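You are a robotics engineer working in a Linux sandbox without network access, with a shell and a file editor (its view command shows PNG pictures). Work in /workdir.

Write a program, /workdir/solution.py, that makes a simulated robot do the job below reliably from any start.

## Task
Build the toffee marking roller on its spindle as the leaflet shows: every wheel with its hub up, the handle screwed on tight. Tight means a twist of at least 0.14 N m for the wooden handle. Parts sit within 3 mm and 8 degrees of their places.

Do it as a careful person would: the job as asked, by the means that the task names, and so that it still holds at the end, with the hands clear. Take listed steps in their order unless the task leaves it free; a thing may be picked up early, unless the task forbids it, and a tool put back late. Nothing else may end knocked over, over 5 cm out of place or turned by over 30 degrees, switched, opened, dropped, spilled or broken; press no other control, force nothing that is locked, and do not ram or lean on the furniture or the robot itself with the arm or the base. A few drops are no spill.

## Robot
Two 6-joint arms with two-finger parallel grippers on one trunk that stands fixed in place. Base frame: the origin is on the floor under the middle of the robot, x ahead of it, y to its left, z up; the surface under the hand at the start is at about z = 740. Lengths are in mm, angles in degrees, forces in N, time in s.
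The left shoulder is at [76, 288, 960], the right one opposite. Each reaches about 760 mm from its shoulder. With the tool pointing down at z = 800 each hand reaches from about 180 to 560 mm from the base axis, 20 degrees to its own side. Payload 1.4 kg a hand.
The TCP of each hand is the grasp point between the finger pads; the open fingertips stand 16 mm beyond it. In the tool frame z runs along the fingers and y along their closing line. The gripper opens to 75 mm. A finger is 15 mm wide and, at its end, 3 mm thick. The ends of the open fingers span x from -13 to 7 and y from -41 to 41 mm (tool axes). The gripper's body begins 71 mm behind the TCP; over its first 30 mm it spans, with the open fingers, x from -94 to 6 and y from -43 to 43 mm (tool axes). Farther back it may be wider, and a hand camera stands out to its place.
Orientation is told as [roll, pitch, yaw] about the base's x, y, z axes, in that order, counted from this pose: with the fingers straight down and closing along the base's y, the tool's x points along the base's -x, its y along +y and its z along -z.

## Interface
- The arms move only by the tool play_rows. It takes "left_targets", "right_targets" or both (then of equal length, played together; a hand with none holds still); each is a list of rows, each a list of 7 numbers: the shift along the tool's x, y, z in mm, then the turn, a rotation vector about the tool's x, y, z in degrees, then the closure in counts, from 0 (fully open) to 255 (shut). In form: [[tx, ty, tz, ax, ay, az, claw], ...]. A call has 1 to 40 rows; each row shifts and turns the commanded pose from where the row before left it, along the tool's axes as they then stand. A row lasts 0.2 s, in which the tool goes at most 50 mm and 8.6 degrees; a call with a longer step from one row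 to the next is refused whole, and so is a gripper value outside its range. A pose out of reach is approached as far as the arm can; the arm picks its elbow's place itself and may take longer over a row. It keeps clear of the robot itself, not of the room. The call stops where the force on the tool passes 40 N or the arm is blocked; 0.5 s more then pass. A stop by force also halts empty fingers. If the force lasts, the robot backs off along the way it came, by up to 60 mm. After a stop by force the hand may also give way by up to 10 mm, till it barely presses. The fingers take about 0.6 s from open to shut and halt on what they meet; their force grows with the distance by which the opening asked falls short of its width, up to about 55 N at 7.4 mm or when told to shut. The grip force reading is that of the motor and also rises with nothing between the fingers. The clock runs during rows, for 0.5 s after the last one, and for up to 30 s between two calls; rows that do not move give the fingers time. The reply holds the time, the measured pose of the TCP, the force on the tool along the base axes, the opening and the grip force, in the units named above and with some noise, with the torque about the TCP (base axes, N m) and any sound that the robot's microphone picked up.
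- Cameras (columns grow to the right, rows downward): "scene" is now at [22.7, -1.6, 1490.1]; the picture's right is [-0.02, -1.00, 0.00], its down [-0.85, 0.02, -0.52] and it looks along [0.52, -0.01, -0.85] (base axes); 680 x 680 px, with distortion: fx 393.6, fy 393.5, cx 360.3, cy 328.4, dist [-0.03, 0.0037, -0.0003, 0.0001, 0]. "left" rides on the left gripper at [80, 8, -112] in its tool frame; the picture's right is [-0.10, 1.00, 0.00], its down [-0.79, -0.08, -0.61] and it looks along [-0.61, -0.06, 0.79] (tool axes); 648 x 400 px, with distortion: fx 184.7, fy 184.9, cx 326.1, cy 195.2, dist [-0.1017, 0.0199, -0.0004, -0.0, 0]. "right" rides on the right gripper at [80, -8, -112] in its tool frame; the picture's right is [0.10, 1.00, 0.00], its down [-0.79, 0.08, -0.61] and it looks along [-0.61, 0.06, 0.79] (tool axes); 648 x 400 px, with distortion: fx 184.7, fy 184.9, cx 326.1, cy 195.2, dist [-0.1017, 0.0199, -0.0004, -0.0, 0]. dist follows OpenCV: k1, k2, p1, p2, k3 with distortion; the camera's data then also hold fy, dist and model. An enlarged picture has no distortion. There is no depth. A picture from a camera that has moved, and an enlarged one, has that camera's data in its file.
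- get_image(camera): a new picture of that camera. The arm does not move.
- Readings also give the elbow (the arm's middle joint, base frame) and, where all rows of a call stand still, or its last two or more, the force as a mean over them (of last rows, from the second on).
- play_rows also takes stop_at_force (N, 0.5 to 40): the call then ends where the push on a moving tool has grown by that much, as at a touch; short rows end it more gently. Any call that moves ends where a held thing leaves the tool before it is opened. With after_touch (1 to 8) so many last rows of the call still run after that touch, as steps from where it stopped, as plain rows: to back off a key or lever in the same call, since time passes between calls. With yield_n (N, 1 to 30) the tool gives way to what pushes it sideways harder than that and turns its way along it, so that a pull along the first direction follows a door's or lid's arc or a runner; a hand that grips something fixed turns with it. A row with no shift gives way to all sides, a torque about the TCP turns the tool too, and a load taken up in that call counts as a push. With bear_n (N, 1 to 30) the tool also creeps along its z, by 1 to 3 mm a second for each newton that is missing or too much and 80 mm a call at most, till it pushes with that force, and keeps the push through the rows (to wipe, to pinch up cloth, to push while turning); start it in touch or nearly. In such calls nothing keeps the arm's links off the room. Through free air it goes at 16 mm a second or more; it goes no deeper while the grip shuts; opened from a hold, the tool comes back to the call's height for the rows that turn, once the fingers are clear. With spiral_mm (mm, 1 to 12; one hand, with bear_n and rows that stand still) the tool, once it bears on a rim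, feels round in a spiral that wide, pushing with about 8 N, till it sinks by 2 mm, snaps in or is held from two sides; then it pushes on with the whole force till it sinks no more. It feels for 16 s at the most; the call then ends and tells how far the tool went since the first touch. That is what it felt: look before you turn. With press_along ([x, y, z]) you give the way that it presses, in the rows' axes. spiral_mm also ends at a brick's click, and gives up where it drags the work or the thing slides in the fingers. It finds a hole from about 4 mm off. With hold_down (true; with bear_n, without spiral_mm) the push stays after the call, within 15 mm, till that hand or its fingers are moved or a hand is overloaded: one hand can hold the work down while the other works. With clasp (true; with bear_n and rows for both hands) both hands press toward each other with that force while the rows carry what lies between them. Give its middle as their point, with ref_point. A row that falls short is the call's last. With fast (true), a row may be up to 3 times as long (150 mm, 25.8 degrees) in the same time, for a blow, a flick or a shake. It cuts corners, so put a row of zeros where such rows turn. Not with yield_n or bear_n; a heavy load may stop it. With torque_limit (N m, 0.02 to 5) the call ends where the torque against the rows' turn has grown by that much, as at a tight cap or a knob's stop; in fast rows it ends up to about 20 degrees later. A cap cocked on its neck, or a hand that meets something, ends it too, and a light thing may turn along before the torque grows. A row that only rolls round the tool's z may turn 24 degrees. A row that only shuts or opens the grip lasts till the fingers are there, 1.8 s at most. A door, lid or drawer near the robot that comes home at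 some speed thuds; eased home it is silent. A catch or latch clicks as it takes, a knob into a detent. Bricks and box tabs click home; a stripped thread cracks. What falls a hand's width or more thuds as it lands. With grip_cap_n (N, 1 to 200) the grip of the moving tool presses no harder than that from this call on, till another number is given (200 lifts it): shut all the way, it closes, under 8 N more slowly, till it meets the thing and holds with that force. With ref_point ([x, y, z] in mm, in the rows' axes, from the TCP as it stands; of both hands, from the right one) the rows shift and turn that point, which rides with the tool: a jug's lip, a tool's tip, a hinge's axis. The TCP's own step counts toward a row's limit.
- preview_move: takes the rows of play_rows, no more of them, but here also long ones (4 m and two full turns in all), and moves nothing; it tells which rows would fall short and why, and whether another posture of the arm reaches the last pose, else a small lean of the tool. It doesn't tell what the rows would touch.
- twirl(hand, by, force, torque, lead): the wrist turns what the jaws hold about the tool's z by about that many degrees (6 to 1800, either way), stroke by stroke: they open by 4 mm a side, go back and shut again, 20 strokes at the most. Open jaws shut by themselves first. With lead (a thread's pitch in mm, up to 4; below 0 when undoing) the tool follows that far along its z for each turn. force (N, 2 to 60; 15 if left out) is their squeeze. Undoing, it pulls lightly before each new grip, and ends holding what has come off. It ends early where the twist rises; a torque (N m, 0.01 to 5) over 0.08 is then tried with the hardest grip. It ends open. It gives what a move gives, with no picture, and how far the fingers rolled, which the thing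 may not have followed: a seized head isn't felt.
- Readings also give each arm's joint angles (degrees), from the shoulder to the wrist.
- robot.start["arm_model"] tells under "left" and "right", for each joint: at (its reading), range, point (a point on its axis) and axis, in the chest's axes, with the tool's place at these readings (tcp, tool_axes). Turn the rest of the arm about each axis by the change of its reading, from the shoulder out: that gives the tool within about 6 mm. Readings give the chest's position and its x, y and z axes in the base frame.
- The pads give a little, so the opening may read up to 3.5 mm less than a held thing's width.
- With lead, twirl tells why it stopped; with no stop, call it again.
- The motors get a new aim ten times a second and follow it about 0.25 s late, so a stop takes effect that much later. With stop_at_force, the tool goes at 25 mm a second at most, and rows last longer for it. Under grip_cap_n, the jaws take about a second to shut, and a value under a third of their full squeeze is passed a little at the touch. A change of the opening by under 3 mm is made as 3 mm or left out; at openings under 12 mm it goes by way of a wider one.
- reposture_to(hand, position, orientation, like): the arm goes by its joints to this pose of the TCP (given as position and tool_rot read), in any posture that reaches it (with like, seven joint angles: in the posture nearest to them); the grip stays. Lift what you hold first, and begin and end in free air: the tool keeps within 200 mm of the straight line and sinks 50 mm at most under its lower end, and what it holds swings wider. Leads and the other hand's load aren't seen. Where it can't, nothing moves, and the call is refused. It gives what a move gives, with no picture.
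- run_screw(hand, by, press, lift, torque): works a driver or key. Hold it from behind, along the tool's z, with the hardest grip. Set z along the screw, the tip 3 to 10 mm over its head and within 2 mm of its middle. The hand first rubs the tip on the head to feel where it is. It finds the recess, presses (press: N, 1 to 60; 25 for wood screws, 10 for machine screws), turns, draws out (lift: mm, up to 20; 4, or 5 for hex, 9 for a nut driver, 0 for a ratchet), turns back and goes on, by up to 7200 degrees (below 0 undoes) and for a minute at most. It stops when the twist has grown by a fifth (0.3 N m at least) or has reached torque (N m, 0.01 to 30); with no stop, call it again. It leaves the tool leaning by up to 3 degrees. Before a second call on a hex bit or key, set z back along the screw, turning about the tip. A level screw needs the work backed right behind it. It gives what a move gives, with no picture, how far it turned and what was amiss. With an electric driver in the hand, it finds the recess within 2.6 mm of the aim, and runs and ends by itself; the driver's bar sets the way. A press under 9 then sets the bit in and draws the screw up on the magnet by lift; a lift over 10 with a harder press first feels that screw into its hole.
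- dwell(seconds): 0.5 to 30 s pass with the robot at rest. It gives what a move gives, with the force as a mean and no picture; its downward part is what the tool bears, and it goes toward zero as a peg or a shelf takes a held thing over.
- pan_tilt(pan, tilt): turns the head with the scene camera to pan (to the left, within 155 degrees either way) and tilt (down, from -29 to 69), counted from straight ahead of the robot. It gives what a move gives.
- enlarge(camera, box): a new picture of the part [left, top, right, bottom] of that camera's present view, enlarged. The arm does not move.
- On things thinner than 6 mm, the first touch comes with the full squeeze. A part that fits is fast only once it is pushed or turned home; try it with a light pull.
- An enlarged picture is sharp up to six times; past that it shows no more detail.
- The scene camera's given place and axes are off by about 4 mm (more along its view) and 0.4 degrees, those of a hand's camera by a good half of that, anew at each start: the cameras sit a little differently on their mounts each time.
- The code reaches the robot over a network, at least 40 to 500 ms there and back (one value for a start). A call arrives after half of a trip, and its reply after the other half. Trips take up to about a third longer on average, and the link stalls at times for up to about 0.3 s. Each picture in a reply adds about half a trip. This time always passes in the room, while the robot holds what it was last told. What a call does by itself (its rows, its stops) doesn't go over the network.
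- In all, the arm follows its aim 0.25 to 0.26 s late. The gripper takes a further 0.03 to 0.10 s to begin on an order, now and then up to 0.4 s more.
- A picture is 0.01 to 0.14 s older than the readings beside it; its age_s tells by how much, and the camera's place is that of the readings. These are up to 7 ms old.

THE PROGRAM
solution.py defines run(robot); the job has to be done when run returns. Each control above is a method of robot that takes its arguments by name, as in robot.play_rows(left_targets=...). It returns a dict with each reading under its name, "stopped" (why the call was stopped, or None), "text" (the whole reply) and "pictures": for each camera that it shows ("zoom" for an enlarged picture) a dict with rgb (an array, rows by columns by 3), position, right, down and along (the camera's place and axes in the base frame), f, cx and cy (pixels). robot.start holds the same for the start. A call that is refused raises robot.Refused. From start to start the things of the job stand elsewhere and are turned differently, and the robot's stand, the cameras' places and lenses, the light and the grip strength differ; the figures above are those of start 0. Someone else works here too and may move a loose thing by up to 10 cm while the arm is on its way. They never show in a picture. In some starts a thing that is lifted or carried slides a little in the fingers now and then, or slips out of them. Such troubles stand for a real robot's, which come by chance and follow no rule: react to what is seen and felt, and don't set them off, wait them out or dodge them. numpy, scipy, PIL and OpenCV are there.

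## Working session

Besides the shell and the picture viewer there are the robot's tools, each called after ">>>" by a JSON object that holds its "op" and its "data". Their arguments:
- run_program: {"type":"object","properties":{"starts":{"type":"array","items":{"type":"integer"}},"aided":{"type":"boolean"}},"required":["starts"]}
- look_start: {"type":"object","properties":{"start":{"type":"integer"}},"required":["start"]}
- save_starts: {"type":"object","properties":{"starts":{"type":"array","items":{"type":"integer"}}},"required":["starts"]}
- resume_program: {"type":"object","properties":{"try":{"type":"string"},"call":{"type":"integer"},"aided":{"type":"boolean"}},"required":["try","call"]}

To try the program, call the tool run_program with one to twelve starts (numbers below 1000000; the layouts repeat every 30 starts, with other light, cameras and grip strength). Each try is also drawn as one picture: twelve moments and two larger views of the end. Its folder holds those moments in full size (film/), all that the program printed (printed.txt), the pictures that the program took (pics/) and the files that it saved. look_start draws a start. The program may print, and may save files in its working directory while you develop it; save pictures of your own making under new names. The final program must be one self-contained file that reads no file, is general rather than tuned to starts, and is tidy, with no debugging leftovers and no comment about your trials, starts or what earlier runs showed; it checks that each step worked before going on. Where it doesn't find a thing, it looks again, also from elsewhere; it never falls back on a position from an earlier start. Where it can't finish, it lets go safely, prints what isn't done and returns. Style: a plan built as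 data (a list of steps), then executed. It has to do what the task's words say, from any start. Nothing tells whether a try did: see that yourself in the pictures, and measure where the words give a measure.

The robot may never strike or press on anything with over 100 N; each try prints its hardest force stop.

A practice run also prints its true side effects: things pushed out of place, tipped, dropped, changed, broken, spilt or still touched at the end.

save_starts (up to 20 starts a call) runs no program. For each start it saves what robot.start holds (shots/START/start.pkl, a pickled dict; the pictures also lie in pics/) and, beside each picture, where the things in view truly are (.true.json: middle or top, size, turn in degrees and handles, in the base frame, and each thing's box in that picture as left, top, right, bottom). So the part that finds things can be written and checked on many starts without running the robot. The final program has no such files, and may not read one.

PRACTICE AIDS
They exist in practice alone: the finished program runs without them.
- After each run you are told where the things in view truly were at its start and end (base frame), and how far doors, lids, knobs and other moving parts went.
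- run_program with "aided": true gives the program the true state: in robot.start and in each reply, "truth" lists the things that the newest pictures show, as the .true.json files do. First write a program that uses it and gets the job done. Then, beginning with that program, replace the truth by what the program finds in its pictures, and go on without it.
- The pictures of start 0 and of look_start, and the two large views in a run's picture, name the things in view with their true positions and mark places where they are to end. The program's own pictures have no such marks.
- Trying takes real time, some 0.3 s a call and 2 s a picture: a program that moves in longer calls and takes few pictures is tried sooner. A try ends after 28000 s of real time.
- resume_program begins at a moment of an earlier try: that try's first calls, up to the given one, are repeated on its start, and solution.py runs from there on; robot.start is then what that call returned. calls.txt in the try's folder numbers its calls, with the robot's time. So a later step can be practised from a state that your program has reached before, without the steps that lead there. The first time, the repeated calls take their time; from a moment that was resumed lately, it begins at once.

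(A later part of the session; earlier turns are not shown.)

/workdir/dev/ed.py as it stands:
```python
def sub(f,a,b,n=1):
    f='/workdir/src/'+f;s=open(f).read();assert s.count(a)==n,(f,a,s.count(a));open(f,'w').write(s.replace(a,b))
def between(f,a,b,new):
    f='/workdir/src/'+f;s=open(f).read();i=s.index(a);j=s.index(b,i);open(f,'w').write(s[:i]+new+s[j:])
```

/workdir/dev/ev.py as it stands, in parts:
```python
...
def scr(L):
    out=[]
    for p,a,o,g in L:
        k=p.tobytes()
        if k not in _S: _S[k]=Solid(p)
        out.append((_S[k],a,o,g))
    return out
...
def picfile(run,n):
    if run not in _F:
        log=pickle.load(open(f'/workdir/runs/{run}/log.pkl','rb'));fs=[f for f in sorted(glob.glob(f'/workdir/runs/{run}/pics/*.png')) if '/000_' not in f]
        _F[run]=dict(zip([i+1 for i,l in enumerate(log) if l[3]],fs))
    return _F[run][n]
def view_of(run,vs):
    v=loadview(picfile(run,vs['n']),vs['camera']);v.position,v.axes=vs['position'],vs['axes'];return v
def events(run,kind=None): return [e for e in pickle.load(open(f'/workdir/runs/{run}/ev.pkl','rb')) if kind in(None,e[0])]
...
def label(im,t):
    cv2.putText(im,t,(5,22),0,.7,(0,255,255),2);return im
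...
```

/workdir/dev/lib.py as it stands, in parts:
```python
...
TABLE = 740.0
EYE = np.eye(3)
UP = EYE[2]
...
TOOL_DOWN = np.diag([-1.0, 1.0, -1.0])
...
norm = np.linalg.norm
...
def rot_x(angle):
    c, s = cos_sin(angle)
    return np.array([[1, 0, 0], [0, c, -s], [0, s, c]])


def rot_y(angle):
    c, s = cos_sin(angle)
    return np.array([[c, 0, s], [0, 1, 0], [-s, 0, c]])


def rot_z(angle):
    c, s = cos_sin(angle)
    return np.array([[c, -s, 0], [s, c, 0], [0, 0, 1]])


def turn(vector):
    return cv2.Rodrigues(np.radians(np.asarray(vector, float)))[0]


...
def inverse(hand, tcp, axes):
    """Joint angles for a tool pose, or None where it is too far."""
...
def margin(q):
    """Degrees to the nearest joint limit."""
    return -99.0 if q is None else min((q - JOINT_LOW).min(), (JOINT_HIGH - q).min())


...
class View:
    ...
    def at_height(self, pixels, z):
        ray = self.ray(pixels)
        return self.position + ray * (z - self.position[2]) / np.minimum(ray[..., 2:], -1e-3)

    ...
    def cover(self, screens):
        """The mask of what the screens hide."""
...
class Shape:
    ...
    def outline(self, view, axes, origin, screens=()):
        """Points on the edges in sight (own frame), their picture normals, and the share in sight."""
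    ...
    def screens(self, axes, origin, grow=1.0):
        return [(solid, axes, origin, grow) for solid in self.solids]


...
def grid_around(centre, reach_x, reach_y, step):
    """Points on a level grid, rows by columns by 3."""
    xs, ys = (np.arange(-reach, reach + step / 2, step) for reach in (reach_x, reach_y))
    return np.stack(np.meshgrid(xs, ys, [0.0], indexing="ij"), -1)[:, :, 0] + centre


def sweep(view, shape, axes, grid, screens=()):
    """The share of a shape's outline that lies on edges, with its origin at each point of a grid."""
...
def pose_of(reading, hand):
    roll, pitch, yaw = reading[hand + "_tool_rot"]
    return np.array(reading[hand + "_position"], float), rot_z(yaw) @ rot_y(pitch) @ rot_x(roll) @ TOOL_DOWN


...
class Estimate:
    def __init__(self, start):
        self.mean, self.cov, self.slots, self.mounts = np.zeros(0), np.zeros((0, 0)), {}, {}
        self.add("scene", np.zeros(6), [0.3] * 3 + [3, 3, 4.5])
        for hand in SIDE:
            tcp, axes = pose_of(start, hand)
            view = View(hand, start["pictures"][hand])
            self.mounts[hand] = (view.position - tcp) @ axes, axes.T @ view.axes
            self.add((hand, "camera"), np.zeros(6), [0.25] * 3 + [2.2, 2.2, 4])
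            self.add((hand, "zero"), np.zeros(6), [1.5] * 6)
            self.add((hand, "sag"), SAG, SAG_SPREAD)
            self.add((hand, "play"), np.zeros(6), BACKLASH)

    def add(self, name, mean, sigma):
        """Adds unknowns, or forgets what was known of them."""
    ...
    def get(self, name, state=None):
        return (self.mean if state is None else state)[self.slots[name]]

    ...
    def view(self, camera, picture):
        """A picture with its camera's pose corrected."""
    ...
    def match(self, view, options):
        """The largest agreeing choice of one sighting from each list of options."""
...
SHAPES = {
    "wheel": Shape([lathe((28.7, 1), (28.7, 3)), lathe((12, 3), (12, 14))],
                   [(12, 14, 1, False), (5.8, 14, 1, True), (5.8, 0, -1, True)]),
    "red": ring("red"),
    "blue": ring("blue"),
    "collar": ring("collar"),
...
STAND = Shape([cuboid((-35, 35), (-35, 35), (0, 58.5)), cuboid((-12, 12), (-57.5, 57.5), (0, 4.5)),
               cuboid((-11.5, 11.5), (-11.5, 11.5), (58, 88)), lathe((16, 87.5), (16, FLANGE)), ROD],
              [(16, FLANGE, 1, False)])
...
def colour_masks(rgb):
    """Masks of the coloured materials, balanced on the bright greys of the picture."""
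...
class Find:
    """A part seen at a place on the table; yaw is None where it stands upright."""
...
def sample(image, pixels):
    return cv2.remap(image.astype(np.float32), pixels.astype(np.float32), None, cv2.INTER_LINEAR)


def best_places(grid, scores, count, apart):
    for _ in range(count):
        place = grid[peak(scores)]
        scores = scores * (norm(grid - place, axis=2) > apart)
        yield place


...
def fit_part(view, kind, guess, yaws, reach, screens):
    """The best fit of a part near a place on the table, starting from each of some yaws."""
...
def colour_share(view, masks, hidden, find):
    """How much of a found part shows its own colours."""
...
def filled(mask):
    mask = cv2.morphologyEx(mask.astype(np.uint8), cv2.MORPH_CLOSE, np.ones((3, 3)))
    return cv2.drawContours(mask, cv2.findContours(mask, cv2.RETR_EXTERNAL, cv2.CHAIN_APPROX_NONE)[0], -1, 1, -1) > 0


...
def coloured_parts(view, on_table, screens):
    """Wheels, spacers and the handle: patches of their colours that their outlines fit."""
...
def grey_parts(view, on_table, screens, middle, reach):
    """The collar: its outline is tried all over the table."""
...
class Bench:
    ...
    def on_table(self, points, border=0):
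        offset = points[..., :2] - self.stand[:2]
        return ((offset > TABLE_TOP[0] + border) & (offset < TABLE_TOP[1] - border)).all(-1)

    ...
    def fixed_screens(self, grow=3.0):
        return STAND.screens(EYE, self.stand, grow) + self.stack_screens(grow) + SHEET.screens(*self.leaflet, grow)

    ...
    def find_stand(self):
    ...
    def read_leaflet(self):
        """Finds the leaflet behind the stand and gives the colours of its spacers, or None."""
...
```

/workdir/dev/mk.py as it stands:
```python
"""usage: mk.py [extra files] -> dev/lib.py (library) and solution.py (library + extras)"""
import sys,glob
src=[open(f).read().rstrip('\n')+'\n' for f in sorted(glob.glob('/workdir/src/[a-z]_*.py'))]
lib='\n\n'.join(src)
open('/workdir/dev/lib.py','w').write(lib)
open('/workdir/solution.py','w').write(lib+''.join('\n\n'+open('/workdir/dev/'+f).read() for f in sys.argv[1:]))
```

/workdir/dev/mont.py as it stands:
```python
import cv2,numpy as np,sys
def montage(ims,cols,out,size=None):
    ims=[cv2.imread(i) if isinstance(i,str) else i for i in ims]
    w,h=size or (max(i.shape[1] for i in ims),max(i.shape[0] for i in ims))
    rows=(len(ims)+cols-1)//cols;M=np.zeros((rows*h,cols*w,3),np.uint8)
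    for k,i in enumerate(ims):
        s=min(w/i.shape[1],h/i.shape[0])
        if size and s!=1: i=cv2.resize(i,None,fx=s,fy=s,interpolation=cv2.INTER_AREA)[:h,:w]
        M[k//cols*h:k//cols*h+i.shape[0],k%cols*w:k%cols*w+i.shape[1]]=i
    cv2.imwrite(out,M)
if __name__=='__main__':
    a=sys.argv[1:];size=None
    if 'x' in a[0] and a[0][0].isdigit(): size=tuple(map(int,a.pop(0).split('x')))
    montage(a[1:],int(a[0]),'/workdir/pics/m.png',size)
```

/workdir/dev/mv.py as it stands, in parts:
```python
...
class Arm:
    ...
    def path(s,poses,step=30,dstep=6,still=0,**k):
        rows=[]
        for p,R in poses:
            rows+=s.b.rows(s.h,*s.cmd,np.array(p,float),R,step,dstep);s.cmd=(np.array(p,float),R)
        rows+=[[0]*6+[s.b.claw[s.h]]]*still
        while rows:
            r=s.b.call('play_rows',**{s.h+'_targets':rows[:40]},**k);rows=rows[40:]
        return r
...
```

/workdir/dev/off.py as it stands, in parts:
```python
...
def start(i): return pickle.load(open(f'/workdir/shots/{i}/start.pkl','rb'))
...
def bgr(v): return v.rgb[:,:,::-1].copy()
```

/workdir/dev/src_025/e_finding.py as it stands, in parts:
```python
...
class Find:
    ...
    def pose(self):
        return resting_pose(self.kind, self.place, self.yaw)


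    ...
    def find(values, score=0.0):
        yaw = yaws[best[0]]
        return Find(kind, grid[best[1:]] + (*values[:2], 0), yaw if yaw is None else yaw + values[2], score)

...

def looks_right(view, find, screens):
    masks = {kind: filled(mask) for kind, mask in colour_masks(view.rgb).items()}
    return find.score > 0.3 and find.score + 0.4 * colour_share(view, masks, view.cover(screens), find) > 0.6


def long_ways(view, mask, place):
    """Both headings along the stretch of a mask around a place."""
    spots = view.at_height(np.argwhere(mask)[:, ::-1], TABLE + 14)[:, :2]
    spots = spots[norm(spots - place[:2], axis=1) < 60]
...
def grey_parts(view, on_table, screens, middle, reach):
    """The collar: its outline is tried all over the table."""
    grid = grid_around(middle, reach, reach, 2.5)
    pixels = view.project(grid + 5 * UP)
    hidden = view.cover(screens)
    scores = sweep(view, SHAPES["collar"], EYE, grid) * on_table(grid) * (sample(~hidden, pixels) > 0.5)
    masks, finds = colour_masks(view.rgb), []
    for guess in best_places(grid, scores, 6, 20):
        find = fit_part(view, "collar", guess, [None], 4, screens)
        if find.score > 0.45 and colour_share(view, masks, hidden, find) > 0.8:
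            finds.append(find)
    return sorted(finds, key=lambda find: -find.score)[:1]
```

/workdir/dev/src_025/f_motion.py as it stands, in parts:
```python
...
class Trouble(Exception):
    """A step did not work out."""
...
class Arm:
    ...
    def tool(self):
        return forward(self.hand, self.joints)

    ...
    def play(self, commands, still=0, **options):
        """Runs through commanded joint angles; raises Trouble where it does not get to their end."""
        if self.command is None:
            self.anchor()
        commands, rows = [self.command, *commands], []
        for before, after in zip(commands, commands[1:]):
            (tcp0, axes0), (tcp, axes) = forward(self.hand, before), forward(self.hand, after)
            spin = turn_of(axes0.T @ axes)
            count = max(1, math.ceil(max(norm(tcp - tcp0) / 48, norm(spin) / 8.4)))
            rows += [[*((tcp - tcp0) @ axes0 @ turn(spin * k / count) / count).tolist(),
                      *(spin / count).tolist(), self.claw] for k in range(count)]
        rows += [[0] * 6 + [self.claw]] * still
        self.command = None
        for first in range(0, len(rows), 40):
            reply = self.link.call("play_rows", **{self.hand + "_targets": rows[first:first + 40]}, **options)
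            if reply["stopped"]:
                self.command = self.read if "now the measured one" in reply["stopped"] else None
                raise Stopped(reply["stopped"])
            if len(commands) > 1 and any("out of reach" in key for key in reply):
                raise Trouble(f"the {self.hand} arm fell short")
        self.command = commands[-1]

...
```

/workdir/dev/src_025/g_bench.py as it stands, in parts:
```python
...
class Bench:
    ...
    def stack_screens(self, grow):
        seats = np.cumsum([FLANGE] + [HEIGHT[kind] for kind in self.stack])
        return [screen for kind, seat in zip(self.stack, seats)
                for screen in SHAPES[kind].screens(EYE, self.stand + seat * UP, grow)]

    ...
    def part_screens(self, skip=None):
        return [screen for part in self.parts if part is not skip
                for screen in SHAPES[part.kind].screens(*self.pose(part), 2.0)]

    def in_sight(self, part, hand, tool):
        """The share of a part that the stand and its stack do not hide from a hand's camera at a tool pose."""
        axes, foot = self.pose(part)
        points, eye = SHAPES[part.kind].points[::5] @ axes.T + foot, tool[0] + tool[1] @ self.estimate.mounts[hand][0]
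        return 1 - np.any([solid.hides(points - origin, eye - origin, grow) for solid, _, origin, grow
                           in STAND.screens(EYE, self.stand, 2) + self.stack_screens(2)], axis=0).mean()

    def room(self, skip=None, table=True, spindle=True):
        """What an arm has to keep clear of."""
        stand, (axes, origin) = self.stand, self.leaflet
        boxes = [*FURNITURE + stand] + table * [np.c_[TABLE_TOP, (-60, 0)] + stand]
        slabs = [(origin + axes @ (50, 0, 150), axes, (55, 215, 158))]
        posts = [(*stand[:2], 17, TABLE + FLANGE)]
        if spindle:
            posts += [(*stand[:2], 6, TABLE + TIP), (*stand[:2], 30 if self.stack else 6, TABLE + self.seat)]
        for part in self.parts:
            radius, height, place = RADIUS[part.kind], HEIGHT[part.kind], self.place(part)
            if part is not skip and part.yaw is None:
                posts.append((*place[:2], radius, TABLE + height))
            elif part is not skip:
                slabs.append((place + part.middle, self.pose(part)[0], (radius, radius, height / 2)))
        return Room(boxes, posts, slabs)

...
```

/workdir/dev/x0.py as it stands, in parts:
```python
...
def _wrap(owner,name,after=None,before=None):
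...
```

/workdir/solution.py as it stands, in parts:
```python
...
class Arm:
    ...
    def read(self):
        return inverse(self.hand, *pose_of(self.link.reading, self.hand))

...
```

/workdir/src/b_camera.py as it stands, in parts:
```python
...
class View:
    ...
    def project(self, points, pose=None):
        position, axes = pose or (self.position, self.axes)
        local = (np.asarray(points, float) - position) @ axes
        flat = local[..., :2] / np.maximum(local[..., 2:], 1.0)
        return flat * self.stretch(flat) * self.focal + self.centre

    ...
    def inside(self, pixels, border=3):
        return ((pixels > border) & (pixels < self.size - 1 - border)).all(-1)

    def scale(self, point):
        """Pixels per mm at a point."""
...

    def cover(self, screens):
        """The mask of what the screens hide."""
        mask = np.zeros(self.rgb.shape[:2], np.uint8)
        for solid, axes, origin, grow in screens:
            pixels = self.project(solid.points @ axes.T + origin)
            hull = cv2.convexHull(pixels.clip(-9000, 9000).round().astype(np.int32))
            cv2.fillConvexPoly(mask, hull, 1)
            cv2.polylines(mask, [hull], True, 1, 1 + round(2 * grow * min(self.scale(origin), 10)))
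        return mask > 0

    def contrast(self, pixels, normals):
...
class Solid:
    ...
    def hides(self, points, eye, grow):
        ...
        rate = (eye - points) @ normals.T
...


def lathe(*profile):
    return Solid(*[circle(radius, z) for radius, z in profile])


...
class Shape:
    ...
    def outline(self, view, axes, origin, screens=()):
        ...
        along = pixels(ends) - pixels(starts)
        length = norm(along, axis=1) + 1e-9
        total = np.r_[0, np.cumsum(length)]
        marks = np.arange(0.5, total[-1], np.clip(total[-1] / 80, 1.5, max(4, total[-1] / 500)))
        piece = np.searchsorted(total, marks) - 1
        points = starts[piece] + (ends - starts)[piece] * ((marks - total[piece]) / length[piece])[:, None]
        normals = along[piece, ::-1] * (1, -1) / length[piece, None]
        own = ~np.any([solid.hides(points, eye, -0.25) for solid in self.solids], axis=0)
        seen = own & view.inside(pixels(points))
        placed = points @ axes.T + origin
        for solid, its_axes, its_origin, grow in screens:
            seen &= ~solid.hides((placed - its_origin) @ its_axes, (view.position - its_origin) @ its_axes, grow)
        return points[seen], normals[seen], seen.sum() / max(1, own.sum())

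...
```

View /workdir/pics/m1.png

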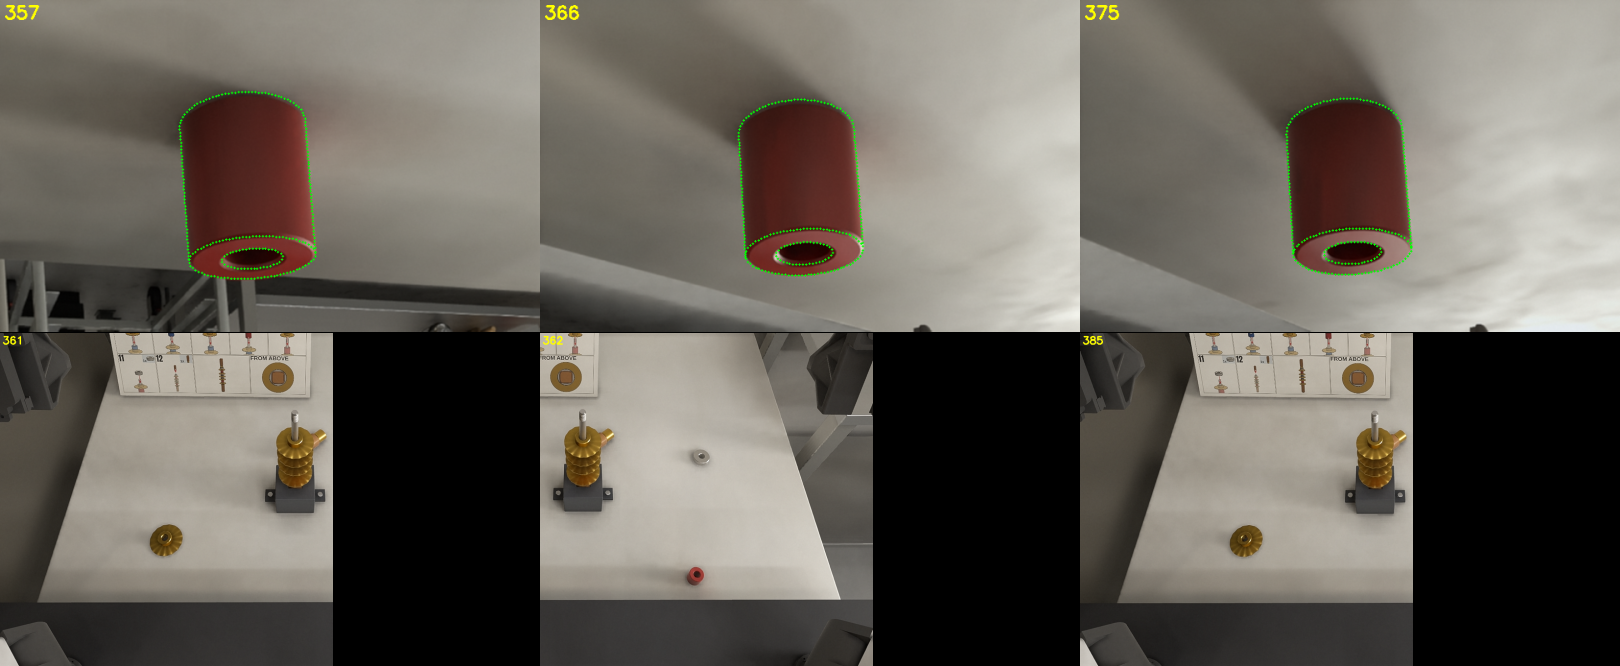

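View /workdir/pics/m.png

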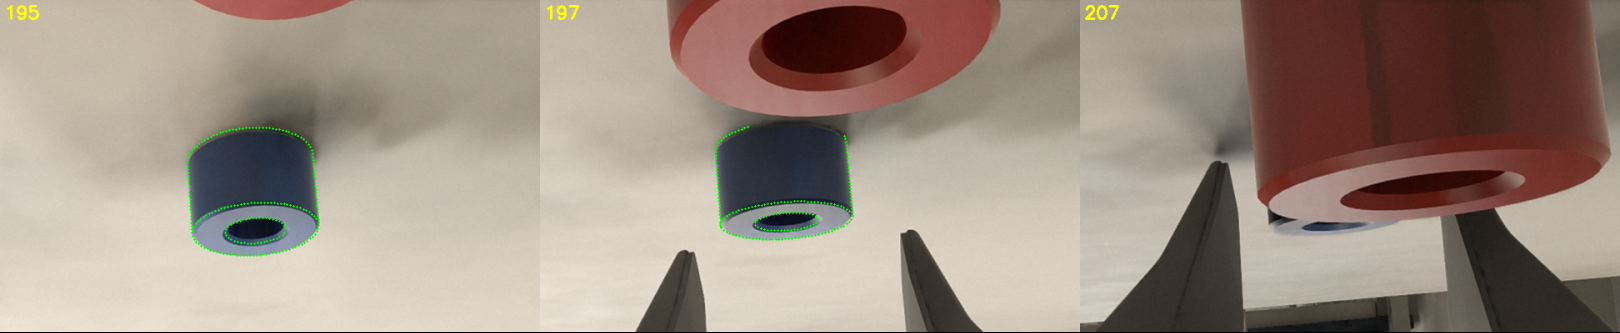

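```bash
cd /workdir/dev; cat off.py | head -40; python3 - <<'E'
from ev import *
np.set_printoptions(precision=2,suppress=True,linewidth=200)
run='028_start104'
for e in events(run,'look'):
    if e[1]['n'] in (357,366,375,377):
        _,vs,kind,place,yaw,S,score=e;v=view_of(run,vs);f=Find(kind,place,yaw,score)
        m={k:filled(x) for k,x in colour_masks(v.rgb).items()}
        body=v.cover(SHAPES[kind].screens(*f.pose,0));hid=v.cover(scr(S))
        print(vs['n'],score,colour_share(v,m,hid,f),m['red'][body].mean(),hid[body].mean(),np.median(v.rgb[body],0),np.median(v.rgb[~body],0))
log=pickle.load(open('/workdir/runs/028_start107/log.pkl','rb'))
h='left';cmd=None
for i,(c,k,r,p) in enumerate(log[:484]):
    if c=='reposture_to' and k['hand']==h:
        ro,pi,ya=k['orientation'];cmd=np.array(k['position']),rot_z(ya)@rot_y(pi)@rot_x(ro)@TOOL_DOWN
    if h+'_targets' in k:
        for row in k[h+'_targets']: cmd=cmd[0]+cmd[1]@row[:3],cmd[1]@turn(row[3:6])
        if i>440 or r[h+'_position'][2]>1200: print(i+1,inverse(h,*cmd),inverse(h,*pose_of(r,h)))
E
```

```text
from lib import *
import json,glob,pickle,os
from mont import montage
np.set_printoptions(precision=2,suppress=True,linewidth=200)
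def loadview(path,camera=None):
    path=path.replace('.png','');c=json.load(open(path+'.json'));c['rgb']=cv2.imread(path+'.png')[:,:,::-1].copy()
    return View(camera or path.split('_')[-1],c)
def start(i): return pickle.load(open(f'/workdir/shots/{i}/start.pkl','rb'))
def kind(name):
    for k in('wheel','red','blue','collar','handle','spindle','leaflet'):
        if k in name: return k
def truth(i):
    th={}
    for f in glob.glob(f'/workdir/shots/{i%30}/pics/*.true.json'):
        for t in json.load(open(f))['things']: th[(t['name'],tuple(t['centre']))]=dict(t,kind=kind(t['name']))
    return list(th.values())
def runpics(run):
    log=pickle.load(open(run+'/log.pkl','rb'));fs=[f[:-4] for f in sorted(glob.glob(run+'/pics/*.png')) if '/000_' not in f];out=[];last=None
    for n,k,r,p in log:
        if 'left_position' in r: last=r
        if p: out.append((fs[len(out)],k,last,r))
    return out
def rpy2R(r): return rot_z(r[2])@rot_y(r[1])@rot_x(r[0])@TOOL_DOWN
def draw(im,v,shape,R,p,screens=(),col=(0,255,0),k=1,o=(0,0)):
    X,n,_=shape.outline(v,R,p,screens)
    for u in ((v.project(X@R.T+p)-o)+.5)*k-.5: cv2.circle(im,(int(round(u[0])),int(round(u[1]))),1 if k>1 else 0,col,-1)
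def bgr(v): return v.rgb[:,:,::-1].copy()
357 0.5487743337748375 0.0 0.9484667142104121 1.0 [81. 36. 31.] [122. 116. 107.]
366 0.5675101764841756 0.0 0.9396081527199656 1.0 [80. 38. 32.] [142. 137. 127.]
375 0.608388855468781 0.8480442936238614 0.8480442936238614 0.0 [70. 32. 27.] [141. 138. 130.]
377 0.6404931748788344 0.840420058711376 0.840420058711376 0.0 [72. 35. 29.] [129. 124. 114.]
2 [ 46.24 -32.45  82.38  69.95 131.74  22.69] [ 45.3  -32.44  83.22  71.15 130.35  23.29]
14 [ 46.24 -32.45  82.38  69.95 131.74  22.69] [ 45.17 -32.54  83.22  70.88 130.21  23.07]
34 [ 45.94 -30.12  82.13  77.2  133.43  23.19] [ 44.97 -30.11  82.68  76.   132.04  22.  ]
72 [ 45.94 -30.12  82.13  77.2  133.43  23.19] [ 45.2  -30.09  82.25  76.13 132.19  22.12]
443 [36.05 42.38 45.55 46.4  92.44 -2.36] [36.17 44.2  45.34 47.89 92.2  -1.42]
444 [35.83 41.85 46.33 45.26 92.44 -0.91] [36.03 44.25 45.36 47.42 92.16 -1.44]
445 [35.91 43.34 44.05 46.98 92.44 -0.61] [36.05 44.64 44.66 47.75 92.08 -1.21]
446 [35.92 41.75 46.5  45.15 92.44 -0.91] [36.03 43.88 46.6  46.57 92.06 -1.23]
447 [35.92 43.06 46.5  46.19 92.39 -0.97] [36.07 44.42 45.52 47.3  92.09 -1.2 ]
448 [35.88 39.36 57.06 36.7  91.79 -2.3 ] [36.02 41.82 56.24 38.46 92.03 -1.66]
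449 [35.88 39.36 57.06 36.7  91.79 -2.3 ] [36.15 42.11 55.76 38.85 92.16 -1.64]
450 [35.75 22.32 80.14 32.19 91.54 -2.49] [35.96 27.32 71.52 40.47 91.91 -1.85]
474 [ 45.62 -29.99  81.83  77.23 133.53  23.62] [ 43.97 -19.66  66.62  85.03 131.56  22.81]
477 [ 45.62 -29.99  81.83  77.23 133.53  23.62] [ 43.93 -19.61  66.45  85.2  131.59  22.91]
478 [ 21.6   22.5   75.66  34.03  52.5  -26.29] [ 42.84 -13.37  58.72  87.22 130.12  22.01]
480 [ 42.84 -13.37  58.72  87.22 130.12  22.01] [ 42.98 -13.36  58.58  87.19 129.94  21.73]
484 [ 42.84 -13.37  58.72  87.22 130.12  22.01] [ 42.98 -13.36  58.58  87.19 129.94  21.73]
```

```bash
cd /workdir/dev; python3 - <<'E'
from ed import *
C='b_camera.py'
sub(C,'''        for solid, axes, origin, grow in screens:
            pixels = self.project(solid.points @ axes.T + origin)
            hull = cv2.convexHull(pixels.clip(-9000, 9000).round().astype(np.int32))
            cv2.fillConvexPoly(mask, hull, 1)
            cv2.polylines(mask, [hull], True, 1, 1 + round(2 * grow * min(self.scale(origin), 10)))
''','''        for solid, axes, origin, grow in screens:
            points = solid.points @ axes.T + origin
            if ((points - self.position) @ self.axes[:, 2]).max() > 20:
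                hull = cv2.convexHull(self.project(points).clip(-9000, 9000).round().astype(np.int32))
                cv2.fillConvexPoly(mask, hull, 1)
                cv2.polylines(mask, [hull], True, 1, 1 + round(2 * grow * min(self.scale(origin), 10)))
''')
sub(C,'''def lathe(*profile):''','''def hidden_by(screens, points, eye):
    """Which points are hidden from an eye by screens: solids, each with its axes, its origin and a margin."""
    hidden = np.zeros(len(points), bool)
    for solid, axes, origin, grow in screens:
        hidden |= solid.hides((points - origin) @ axes, (eye - origin) @ axes, grow)
    return hidden


def lathe(*profile):''')
sub(C,'''        seen = own & view.inside(pixels(points))
        placed = points @ axes.T + origin
        for solid, its_axes, its_origin, grow in screens:
            seen &= ~solid.hides((placed - its_origin) @ its_axes, (view.position - its_origin) @ its_axes, grow)
''','''        seen = own & view.inside(pixels(points)) & ~hidden_by(screens, points @ axes.T + origin, view.position)
''')
sub('e_finding.py','''def looks_right(view, find, screens):
    masks = {kind: filled(mask) for kind, mask in colour_masks(view.rgb).items()}
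    return find.score > 0.3 and find.score + 0.4 * colour_share(view, masks, view.cover(screens), find) > 0.6
''','''def looks_right(view, find, screens):
    """Whether outline and colours together bear out a find."""
    masks = {kind: filled(mask) for kind, mask in colour_masks(view.rgb).items()}
    axes, foot = find.pose
    points = SHAPES[find.kind].points @ axes.T + foot
    hidden = view.cover([screen for screen in screens if hidden_by([screen], points, view.position).any()])
    return find.score > 0.3 and find.score + 0.4 * colour_share(view, masks, hidden, find) > 0.6
''')
between('g_bench.py','    def in_sight','    def room','''    def in_sight(self, part, hand, tool, screens=None):
        """The share of a part that the stand and the other parts do not hide from a hand's camera at a tool pose."""
        axes, foot = self.pose(part)
        eye = tool[0] + tool[1] @ self.estimate.mounts[hand][0]
        return 1 - hidden_by(screens or self.screens_near(part), SHAPES[part.kind].points[::5] @ axes.T + foot, eye).mean()

''')
between('g_bench.py','    def in_sight','    def room','''    def in_sight(self, part, hand, tool):
        """The share of a part that the things around it do not hide from a hand's camera at a tool pose."""
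        (axes, foot), eye = self.pose(part), tool[0] + tool[1] @ self.estimate.mounts[hand][0]
        screens = STAND.screens(EYE, self.stand, 2) + self.stack_screens(2) + self.part_screens(skip=part)
        screens = [screen for screen in screens if norm((screen[2] - (eye + foot) / 2)[:2]) < 160]
        return 1 - hidden_by(screens, SHAPES[part.kind].points[::5] @ axes.T + foot, eye).mean()

''')
sub('f_motion.py','''            if len(commands) > 1 and any("out of reach" in key for key in reply):
                raise Trouble(f"the {self.hand} arm fell short")
''','''            if any("out of reach" in key for key in reply):
                if len(commands) > 1:
                    raise Trouble(f"the {self.hand} arm fell short")
                return
''')
E
python3 mk.py x0.py; ls *.py; cat e9.py | head -30; grep -c "collar [0-9]*'" /workdir/runs/02[0-8]*/trace.txt | head -0; for f in /workdir/runs/02[0-8]*/trace.txt; do n=$(grep -o "collar [0-9]*'" $f | sort -u | wc -l); [ $n -gt 1 ] && echo $f $n; done
```

```text
cam.py
e1.py
e10.py
e11.py
e2.py
e3.py
e4.py
e5.py
e6.py
e7.py
e8.py
e9.py
ed.py
ev.py
final_027.py
fit.py
kin.py
kin0.py
lg.py
lg2.py
lg3.py
lg4.py
lib.py
mk.py
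mont.py
mv.py
off.py
p1.py
p2.py
p3.py
plan.py
plot.py
s1.py
s2.py
s3.py
s4.py
s5.py
s6.py
sc.py
t1.py
t2.py
t3.py
t4.py
vis.py
x0.py
x1.py
x2.py
x3.py
x4.py
x5.py
y1.py
y2.py
from ev import *
import sys
def pairs(run):
    log=pickle.load(open(f'/workdir/runs/{run}/log.pkl','rb'));E=events(run,'side')
    for a,b in zip(E,E[1:]):
        if b[2]=='rod' and a[1]['n']==b[1]['n']:
            T=log[a[1]['n']-1][2].get('truth') or [];k=a[2]
            c=[t for t in T if k in t['name'] and t['centre'][2]>1005];s=[t for t in T if 'spindle' in t['name']]
            yield a,b,(np.array(max(c,key=lambda t:t['centre'][2])['centre'])-s[0]['centre'] if c and s else None)
if __name__=='__main__':
  rows=[]
  for run in sys.argv[1:]:
    for a,b,t in pairs(run):
        v=view_of(run,a[1]);sh,sc=find_rod(v,b[4],6,scr(b[7]));f=Fit([sh],sc,0,0);lat=side_axes(v,b[4])[:,0];own=norm(v.position-b[4])<200
        held=(a[4]+(turn(-a[8][2]*side_axes(v,a[4])[:,2])@a[3])[:,2]*HEIGHT[a[2]]/2-b[4])@lat+a[8][0]+np.radians(a[8][2]-b[8][2])*HEIGHT[a[2]]/2*0
        e0,e1=(held-x-t@lat if t is not None else np.nan for x in(b[8][0],f.values[0]))
        rows.append((own,e0,e1,f.values[0],f.score,a[8][0],a[8][1],a[9],a[8][2]))
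        if abs(e1)>1.3 or abs(e0-e1)>.7 or f.score<.6: print(run,a[1]['n'],a[2],'own' if own else 'watch',f'old {e0:.1f} ({b[9]:.2f}) new {e1:.1f} ({f.score:.2f}) rod {f.values[0]:.1f} held',a[8],f'{a[9]:.2f}')
  R=np.array(rows,float)
  for o in(1,0):
    r=R[R[:,0]==o];print('own' if o else 'watch',len(r),'old,new,rod,score,held x,z,score,lean');print(np.nanmean(r[:,1:],0),np.nanstd(r[:,1:],0),np.nanmin(r[:,1:],0),np.nanmax(r[:,1:],0),sep='\n')
/workdir/runs/021_start24/trace.txt 2
/workdir/runs/021_start26/trace.txt 2
/workdir/runs/021_start28/trace.txt 7
/workdir/runs/023_start25/trace.txt 2
/workdir/runs/023_start26/trace.txt 2
/workdir/runs/023_start28/trace.txt 17
/workdir/runs/024_start28/trace.txt 3
/workdir/runs/025_start22/trace.txt 2
/workdir/runs/025_start25/trace.txt 2
/workdir/runs/025_start28/trace.txt 5
/workdir/runs/026_start13/trace.txt 5
/workdir/runs/026_start4/trace.txt 21
/workdir/runs/028_start104/trace.txt 7
```

```bash
cd /workdir/dev; cat > e12.py <<'E'
"""offline scans: all collar candidates with truth"""
from ev import *
import lib,re,sys
class Fake:
    def __init__(s,run):
        s.run=run;s.log=pickle.load(open(f'/workdir/runs/{run}/log.pkl','rb'));s.n=0
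        s.reading=dict(s.log[0][2]);s.reading['pictures']={c:pic(f'/workdir/runs/{run}/pics/000_{c}.png') for c in('scene','left','right')}
    def call(s,control,**k):
        s.n+=1
        while s.log[s.n-1][0]!=control: s.n+=1
        return {'pictures':{s.log[s.n-1][3][0]:pic(picfile(s.run,s.n))}}
def pic(path):
    c=json.load(open(path.replace('.png','.json')));c['rgb']=cv2.imread(path)[:,:,::-1].copy();return c
def scans(run):
    F=Fake(run);st=dict(F.reading);est=Estimate(st);b=Bench(F,est);assert b.find_stand();b.read_leaflet()
    for l in open(f'/workdir/runs/{run}/trace.txt'):
        if m:=re.match(r'\[\d+\]\s+DONE (\w+)',l): b.stack.append(m[1])
        if (m:=re.match(r'\[(\d+)\]\s+scan scene',l)) and 'collar' not in b.stack:
            n=int(m[1]);v=est.view('scene',pic(picfile(run,n)));box=F.log[n-1][1]['box']
            mid=v.at_height(v.size/2,TABLE);reach=270 if box[2]-box[0]>260 else 165
            yield n,b,v,mid,reach,F.log[n-1][2].get('truth') or []
if __name__=='__main__':
  out=[]
  for run in sys.argv[2:]:
    seen=set()
    for n,b,v,mid,reach,T in scans(run):
        key=(len(b.stack),tuple((mid/30).round()))
        if key in seen: continue
        seen.add(key)
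        screens=b.fixed_screens();finds=coloured_parts(v,b.on_table,screens)
        screens+=[s for f in finds for s in SHAPES[f.kind].screens(*f.pose,2)]
        tc=[np.array(t['centre']) for t in T if 'collar' in t['name']]
        grid=grid_around(mid,reach+60,reach+60,2.5);hidden=v.cover(screens);masks=colour_masks(v.rgb)
        sc=sweep(v,SHAPES['collar'],EYE,grid)*b.on_table(grid)*(sample(~hidden,v.project(grid+5*UP))>.5)
        for g in best_places(grid,sc,6,20):
            f=fit_part(v,'collar',g,[None],4,screens)
            if f.score>.35:
                true=any(norm((f.place-c)[:2])<12 for c in tc);u=v.project(f.place+5*UP).round().astype(int)
                seen_=SHAPES['collar'].outline(v,*f.pose,screens)[2];cs=colour_share(v,masks,hidden,f)
                crop=cv2.getRectSubPix(bgr(v),(80,80),(float(u[0]),float(u[1])))
                out.append((run,n,true,f.score,seen_,cs,f.place-b.stand,crop))
  pickle.dump(out,open(sys.argv[1],'wb'))
E
R=$(cd ../runs; ls -d 02[3-8]_start* | grep -v 027); A=$(echo $R | tr ' ' '\n' | awk 'NR%2'); B=$(echo $R | tr ' ' '\n' | awk 'NR%2==0'); (OMP_NUM_THREADS=1 python3 e12.py /tmp/ca.pkl $A &  OMP_NUM_THREADS=1 python3 e12.py /tmp/cb.pkl $B; wait) 2>&1 | tail; python3 - <<'E'
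from ev import *
O=pickle.load(open('/tmp/ca.pkl','rb'))+pickle.load(open('/tmp/cb.pkl','rb'))
T=[o for o in O if o[2]];F=sorted([o for o in O if not o[2]],key=lambda o:-o[3])
print(len(T),np.sort([o[3] for o in T])[:25],np.median([o[3] for o in T]))
for o in sorted(T,key=lambda o:o[3])[:10]: print('T',o[0],o[1],f'{o[3]:.2f} seen {o[4]:.2f} col {o[5]:.2f}',o[6][:2].round())
F=[o for o in F if o[5]>.8]
for o in F[:26]: print('F',o[0],o[1],f'{o[3]:.2f} seen {o[4]:.2f} col {o[5]:.2f}',o[6][:2].round())
L=sorted(T,key=lambda o:o[3])[:10]+F[:30]
montage([label(cv2.resize(o[7],(160,160)),('T' if o[2] else 'F')+f'{o[3]:.2f}') for o in L],10,'/workdir/pics/m.png',(160,160))
E
```

```text
99 [0.35 0.36 0.37 0.37 0.61 0.64 0.65 0.67 0.67 0.67 0.67 0.68 0.68 0.68 0.68 0.68 0.68 0.68 0.69 0.69 0.69 0.69 0.69 0.69 0.69] 0.729832140191671
T 023_start28 297 0.35 seen 1.00 col 1.00 [ 109. -176.]
T 024_start28 11 0.36 seen 1.00 col 1.00 [ 112. -177.]
T 023_start28 11 0.37 seen 1.00 col 1.00 [ 112. -177.]
T 025_start28 11 0.37 seen 1.00 col 1.00 [ 112. -177.]
T 025_start22 17 0.61 seen 1.00 col 1.00 [-139. -244.]
T 025_start19 12 0.64 seen 0.94 col 1.00 [ 90. -38.]
T 026_start4 239 0.65 seen 1.00 col 1.00 [-115.    9.]
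T 025_start20 11 0.67 seen 1.00 col 1.00 [-100. -236.]
T 025_start19 11 0.67 seen 0.95 col 1.00 [ 90. -39.]
T 023_start14 11 0.67 seen 1.00 col 1.00 [  82. -240.]
F 025_start25 523 0.75 seen 1.00 col 1.00 [-156.  -39.]
F 023_start17 12 0.73 seen 1.00 col 1.00 [169. -68.]
F 023_start17 11 0.72 seen 1.00 col 1.00 [169. -68.]
F 026_start4 344 0.57 seen 0.35 col 0.99 [191. -29.]
F 025_start22 11 0.49 seen 0.42 col 0.89 [155.   7.]
F 025_start20 11 0.47 seen 0.79 col 1.00 [262. -35.]
F 025_start22 10 0.47 seen 0.61 col 1.00 [244.   2.]
F 025_start20 207 0.44 seen 0.81 col 1.00 [262. -35.]
F 025_start20 10 0.44 seen 0.79 col 1.00 [263. -35.]
F 026_start4 343 0.43 seen 0.46 col 1.00 [192. -34.]
F 025_start8 10 0.41 seen 0.50 col 1.00 [133.  36.]
F 024_start8 10 0.41 seen 0.50 col 1.00 [133.  36.]
F 025_start20 206 0.41 seen 0.81 col 1.00 [262. -35.]
F 026_start4 235 0.41 seen 0.44 col 1.00 [183. -28.]
F 023_start11 11 0.41 seen 0.56 col 1.00 [220. -18.]
F 026_start4 11 0.41 seen 0.41 col 1.00 [184. -28.]
F 023_start7 253 0.40 seen 0.38 col 0.97 [156. -28.]
F 026_start4 343 0.38 seen 0.51 col 1.00 [202. -35.]
F 023_start18 396 0.38 seen 0.62 col 1.00 [-15.  43.]
F 023_start25 11 0.38 seen 0.53 col 1.00 [108. -19.]
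F 025_start25 11 0.38 seen 0.53 col 1.00 [108. -19.]
F 026_start4 237 0.37 seen 0.66 col 1.00 [151. 366.]
F 025_start22 10 0.37 seen 0.42 col 0.89 [157.   7.]
F 028_start101 214 0.36 seen 0.60 col 1.00 [217. -20.]
F 023_start11 10 0.35 seen 0.60 col 1.00 [218. -18.]
F 025_start22 10 0.35 seen 0.55 col 1.00 [239. 384.]
```

View /workdir/pics/m.png

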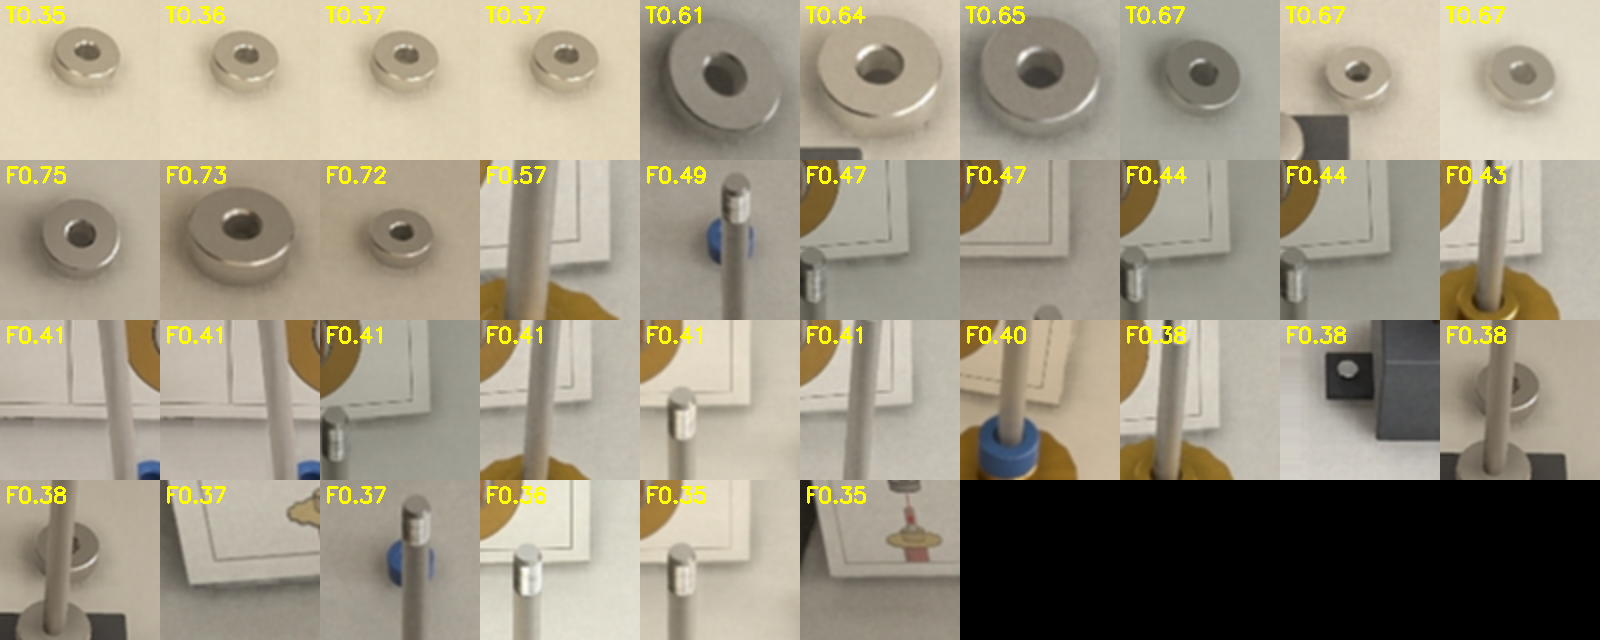

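```bash
cd /workdir/dev; python3 - <<'E'
from e12 import *
for run,ns in (('028_start104',(361,370,385,397)),('023_start28',None),('026_start13',None)):
  done=set()
  for n,b,v,mid,reach,T in scans(run):
    if ns and n not in ns: continue
    key=(len(b.stack),tuple((mid/30).round()))
    if not ns and key in done: continue
    done.add(key)
    for dx in ((0,0),(2,0),(-2,0),(0,2),(0,-2)):
        b.estimate.get('spindle')[:]+=dx
        screens=b.fixed_screens();finds=coloured_parts(v,b.on_table,screens) if dx==(0,0) else finds
        screens+=[s for f in finds for s in SHAPES[f.kind].screens(*f.pose,2)]
        for f in grey_parts(v,b.on_table,screens,mid,reach+40):
            if f.score<.62: print(run,n,dx,(f.place-b.stand).round(),round(f.score,2),round(SHAPES['collar'].outline(v,*f.pose,screens)[2],2))
        b.estimate.get('spindle')[:]-=dx
E
grep -h "scan \(left\|right\)" /workdir/runs/02[0-8]*/trace.txt | grep collar | sed 's/  */ /g' | sort | uniq -c | head -20; grep -l "scan \(left\|right\).*'collar" /workdir/runs/02[0-8]*/trace.txt
```

```text
      1 [372] scan left ['wheel 14', 'collar 15'] missing ['blue']
      1 [480] scan left ['wheel 33', 'collar 34'] missing ['blue']
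/workdir/runs/026_start13/trace.txt
```

```bash
cd /workdir/dev; cat > replay.py <<'E'
"""replay.py RUN upto : replays a run with its own solution.py; prints the collar finds"""
import sys,os,pickle,glob,json,cv2,tempfile,numpy as np
run,upto=sys.argv[1],int(sys.argv[2]);D=f'/workdir/runs/{run}'
log=pickle.load(open(D+'/log.pkl','rb'));fs=[f for f in sorted(glob.glob(D+'/pics/*.png')) if '/000_' not in f]
files=dict(zip([i for i,l in enumerate(log) if l[3]],fs))
def pic(path):
    c=json.load(open(path.replace('.png','.json')));c['rgb']=cv2.imread(path)[:,:,::-1].copy();return c
class R:
    class Refused(Exception): pass
    n=0
    def __getattr__(s,name):
        def f(**k):
            if R.n>=min(upto,len(log)) or log[R.n][0]!=name: print('end',R.n,name,flush=True);os._exit(0)
            c,_,r,p=log[R.n];r=dict(r,text='',pictures={p[0]:pic(files[R.n])} if p else {});R.n+=1;return r
        return f
st=dict(pickle.load(open(f'/workdir/shots/{run.split("start")[1]}/start.pkl','rb')));R.start=st
os.chdir(tempfile.mkdtemp());G={'__name__':'sol'}
import types;m=types.ModuleType('sol');sys.modules['sol']=m;exec(open(D+'/solution.py').read(),m.__dict__)
old=m.grey_parts
def g(view,on_table,screens,*a):
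    r=old(view,on_table,screens,*a)
    for f in r: print(run,R.n,view.camera,f.place.round(),round(f.score,2),round(m.SHAPES['collar'].outline(view,*f.pose,screens)[2],2),view.project(f.place).round(),flush=True)
    return r
m.grey_parts=g;m.save=lambda:0
m.run(R())
E
ls ../shots | head -50 | tr '\n' ' '
```

```text
0 1 10 11 12 13 14 15 16 17 18 19 2 20 21 22 23 24 25 26 27 28 29 3 4 5 6 7 8 9 
```

>>> {"op": "save_starts", "data": {"starts": [104]}}

```text
shots/104: start.pkl, pics/000_scene.true.json, pics/000_right.true.json, pics/000_left.true.json
```

```bash
cd /workdir/dev; time OMP_NUM_THREADS=1 python3 replay.py 028_start104 400
```

```text
028_start104 11 scene [ 461. -237.  740.] 0.72 1.0 [323. 259.]
[357] the long red spacer is no longer where it was
028_start104 361 scene [627. 332. 740.] 0.49 0.71 [311. 117.]
028_start104 362 scene [ 454. -232.  740.] 0.76 1.0 [327. 257.]
[366] the long red spacer is no longer where it was
028_start104 370 scene [627. 332. 740.] 0.49 0.71 [311. 117.]
028_start104 371 scene [ 454. -232.  740.] 0.74 1.0 [327. 257.]
[379] the left arm fell short
028_start104 385 scene [619.  -7. 740.] 0.47 0.81 [618. 128.]
028_start104 386 scene [ 454. -232.  740.] 0.71 1.0 [327. 258.]
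[391] the left arm fell short
028_start104 398 scene [ 454. -232.  740.] 0.71 1.0 [327. 258.]
end 400 reposture_to
real	0m48.659s
user	0m48.273s
sys	0m0.774s
```

```bash
cd /workdir/dev; for r in 025_start25 025_start19 023_start17 023_start11 025_start22 025_start28; do OMP_NUM_THREADS=1 python3 replay.py $r 18; done; OMP_NUM_THREADS=1 python3 replay.py 026_start13 375 | tail -22
```

```text
025_start25 10 scene [627. -58. 740.] 0.47 0.48 [607. 246.]
end 18 get_image
025_start19 10 scene [526.  11. 740.] 0.68 0.95 [651. 253.]
025_start19 11 scene [526.  11. 740.] 0.67 0.95 [134. 254.]
025_start19 12 scene [526.  11. 740.] 0.64 0.94 [423. 409.]
end 18 reposture_to
023_start17 10 scene [ 711. -117.  740.] 0.73 1.0 [651. 202.]
023_start17 11 scene [ 712. -117.  740.] 0.72 1.0 [136. 201.]
023_start17 12 scene [ 711. -117.  740.] 0.73 1.0 [442. 300.]
end 18 play_rows
023_start11 11 scene [689. -88. 740.] 0.74 1.0 [172. 126.]
end 18 get_image
025_start22 10 scene [624.  -3. 740.] 0.45 0.61 [596. 127.]
025_start22 11 scene [ 241. -248.  740.] 0.68 1.0 [368. 479.]
025_start22 17 scene [ 241. -248.  740.] 0.61 1.0 [266. 354.]
end 18 play_rows
025_start28 11 scene [ 659. -233.  740.] 0.78 1.0 [250. 235.]
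025_start28 12 scene [ 659. -232.  740.] 0.74 0.47 [676. 361.]
025_start28 14 scene [ 659. -233.  740.] 0.73 1.0 [161. 360.]
end 18 play_rows
026_start13 11 scene [ 455. -214.  740.] 0.69 1.0 [378. 353.]
026_start13 82 scene [ 457. -213.  740.] 0.64 1.0 [375. 353.]
026_start13 106 scene [ 457. -213.  740.] 0.63 1.0 [374. 352.]
026_start13 132 scene [ 457. -213.  740.] 0.62 1.0 [374. 352.]
BUG TypeError("'NoneType' object is not subscriptable")
026_start13 362 scene [ 454. -213.  740.] 0.62 1.0 [373. 354.]
026_start13 365 scene [ 453. -214.  740.] 0.7 1.0 [343. 577.]
026_start13 368 scene [ 453. -214.  740.] 0.73 1.0 [266. 176.]
026_start13 372 left [688.  59. 740.] 0.49 0.33 [473. 138.]
end 375 enlarge
```

```bash
cd /workdir/dev; python3 - <<'E'
from ed import *
sub('e_finding.py','''        if find.score > 0.45 and colour_share(view, masks, hidden, find) > 0.8:
''','''        in_sight = SHAPES["collar"].outline(view, *find.pose, screens)[2]
        if find.score + 0.3 * in_sight > 0.77 and colour_share(view, masks, hidden, find) > 0.8:
''')
sub('e_finding.py','''    """The collar: its outline is tried all over the table."""''','''    """The collar: its outline is tried all over the table, and has to fit the better the less of it is in sight."""''')
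E
cat >> x0.py <<'E'
_wrap(_G,'grey_parts',lambda r,v,ot,s,*a:r and T('    collar find',r[0].place,f"{r[0].score:.2f} seen {SHAPES['collar'].outline(v,*r[0].pose,s)[2]:.2f}"))
E
python3 mk.py x0.py; cat p1.py | head -50
```

```text
from off import *
import time,sys
class L: pass
def bench_for(i):
    r=start(i);l=L();l.reading=r;e=Estimate(r);b=Bench(l,e);T=truth(i)
    S=[t['centre'][:2] for t in T if t['kind']=='spindle'] or [[530,-50]];e.add('spindle',S[0],[1,1])
    b.leaflet=rot_z(0)@LEAFLET_LEAN,b.stand+(215,160,0)
    for j,t in enumerate(T):
        if t['kind'] in HEIGHT:
            p=Part(f"{t['kind']} {j}",t['kind'],t['yaw']+180 if t['kind']=='handle' else None);e.add(p.name,t['centre'][:2],[1,1]);b.parts.append(p)
    if i==28: p=Part('blue x','blue',None);e.add(p.name,[610,-60],[1,1]);b.parts.append(p)
    return b
ORDER='wheel red wheel blue wheel blue wheel red wheel collar handle'.split()
if __name__=='__main__':
  for i in map(int,sys.argv[1:]) if sys.argv[1:] else range(30):
    b=bench_for(i);out=[];t=time.time()
    c=Chooser(b)
    for p in [p for p in b.parts if 0<(b.place(p)-b.stand)[0] and norm(b.place(p)-b.stand)<105 and not c.direct(p,b.place(p),p.yaw)]:
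        W=sorted(c.any_grasps([p]),key=lambda w:-w[1].merit)
        if not W: out.append(f'(none {p.kind})');continue
        w=W[0][1];s=c.setting_down(p,w,True);P0=w.pose(b.place(p),p.yaw);g=clearance(w.hand,b.room(p,False),hand_balls(w.hand,37))(inverse(w.hand,*P0));lk=c.lookout(p,w)
        out.append(f'(T {p.kind} {w.hand[0]}{w.azimuth:.0f},{w.tilt:.0f},{w.lean:.0f} ov{w.overlap(p.yaw):.0f} g{g:.0f} vis{b.in_sight(p,w.hand,P0):.1f}/{b.in_sight(p,w.hand,raised(P0,40)):.1f} lk{lk and (lk[0]-P0[0]).round()} ->{s and s[0][:2].astype(int)})')
        if s: b.estimate.add(p.name,s[0][:2],[1,1]);p.yaw=s[1]
    for k in ORDER:
        c=Chooser(b);P=[p for p in b.parts if p.kind==k]
        if not P: out.append('none');b.stack.append(k);continue
        W=sorted([(w,p) for p in P for w in c.direct(p,b.place(p),p.yaw)],key=lambda w:-w[0].merit)
        if W:
            w,p=W[0];b.parts.remove(p)
            if w.merit<32: out.append(f'{k[0]}:{w.hand[0]}{w.tilt}:{w.merit:.0f}')
        else:
            W=sorted([(w,p) for p,w in c.any_grasps(P)],key=lambda w:-w[0].merit)
            if not W: out.append(f'IMPOSSIBLE {k} {b.place(P[0])}');b.parts.remove(P[0])
            else:
                w,p=W[0];s=c.setting_down(p,w,True);g=clearance(w.hand,b.room(p,False),hand_balls(w.hand,37))(inverse(w.hand,*w.pose(b.place(p),p.yaw)))
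                out.append(f'[F {k[0]} {w.hand[0]}{w.azimuth:.0f},{w.tilt:.0f},{w.lean:.0f},{w.along:.0f} ov{w.overlap(p.yaw):.0f}:{w.merit:.0f} g{g:.0f} {b.place(p)[:2].astype(int)}->{s and s[0][:2].astype(int)}]');b.parts.remove(p)
        b.stack.append(k)
    print(i,b.stand[:2].astype(int),*out,f'{time.time()-t:.0f}s',flush=True)
```

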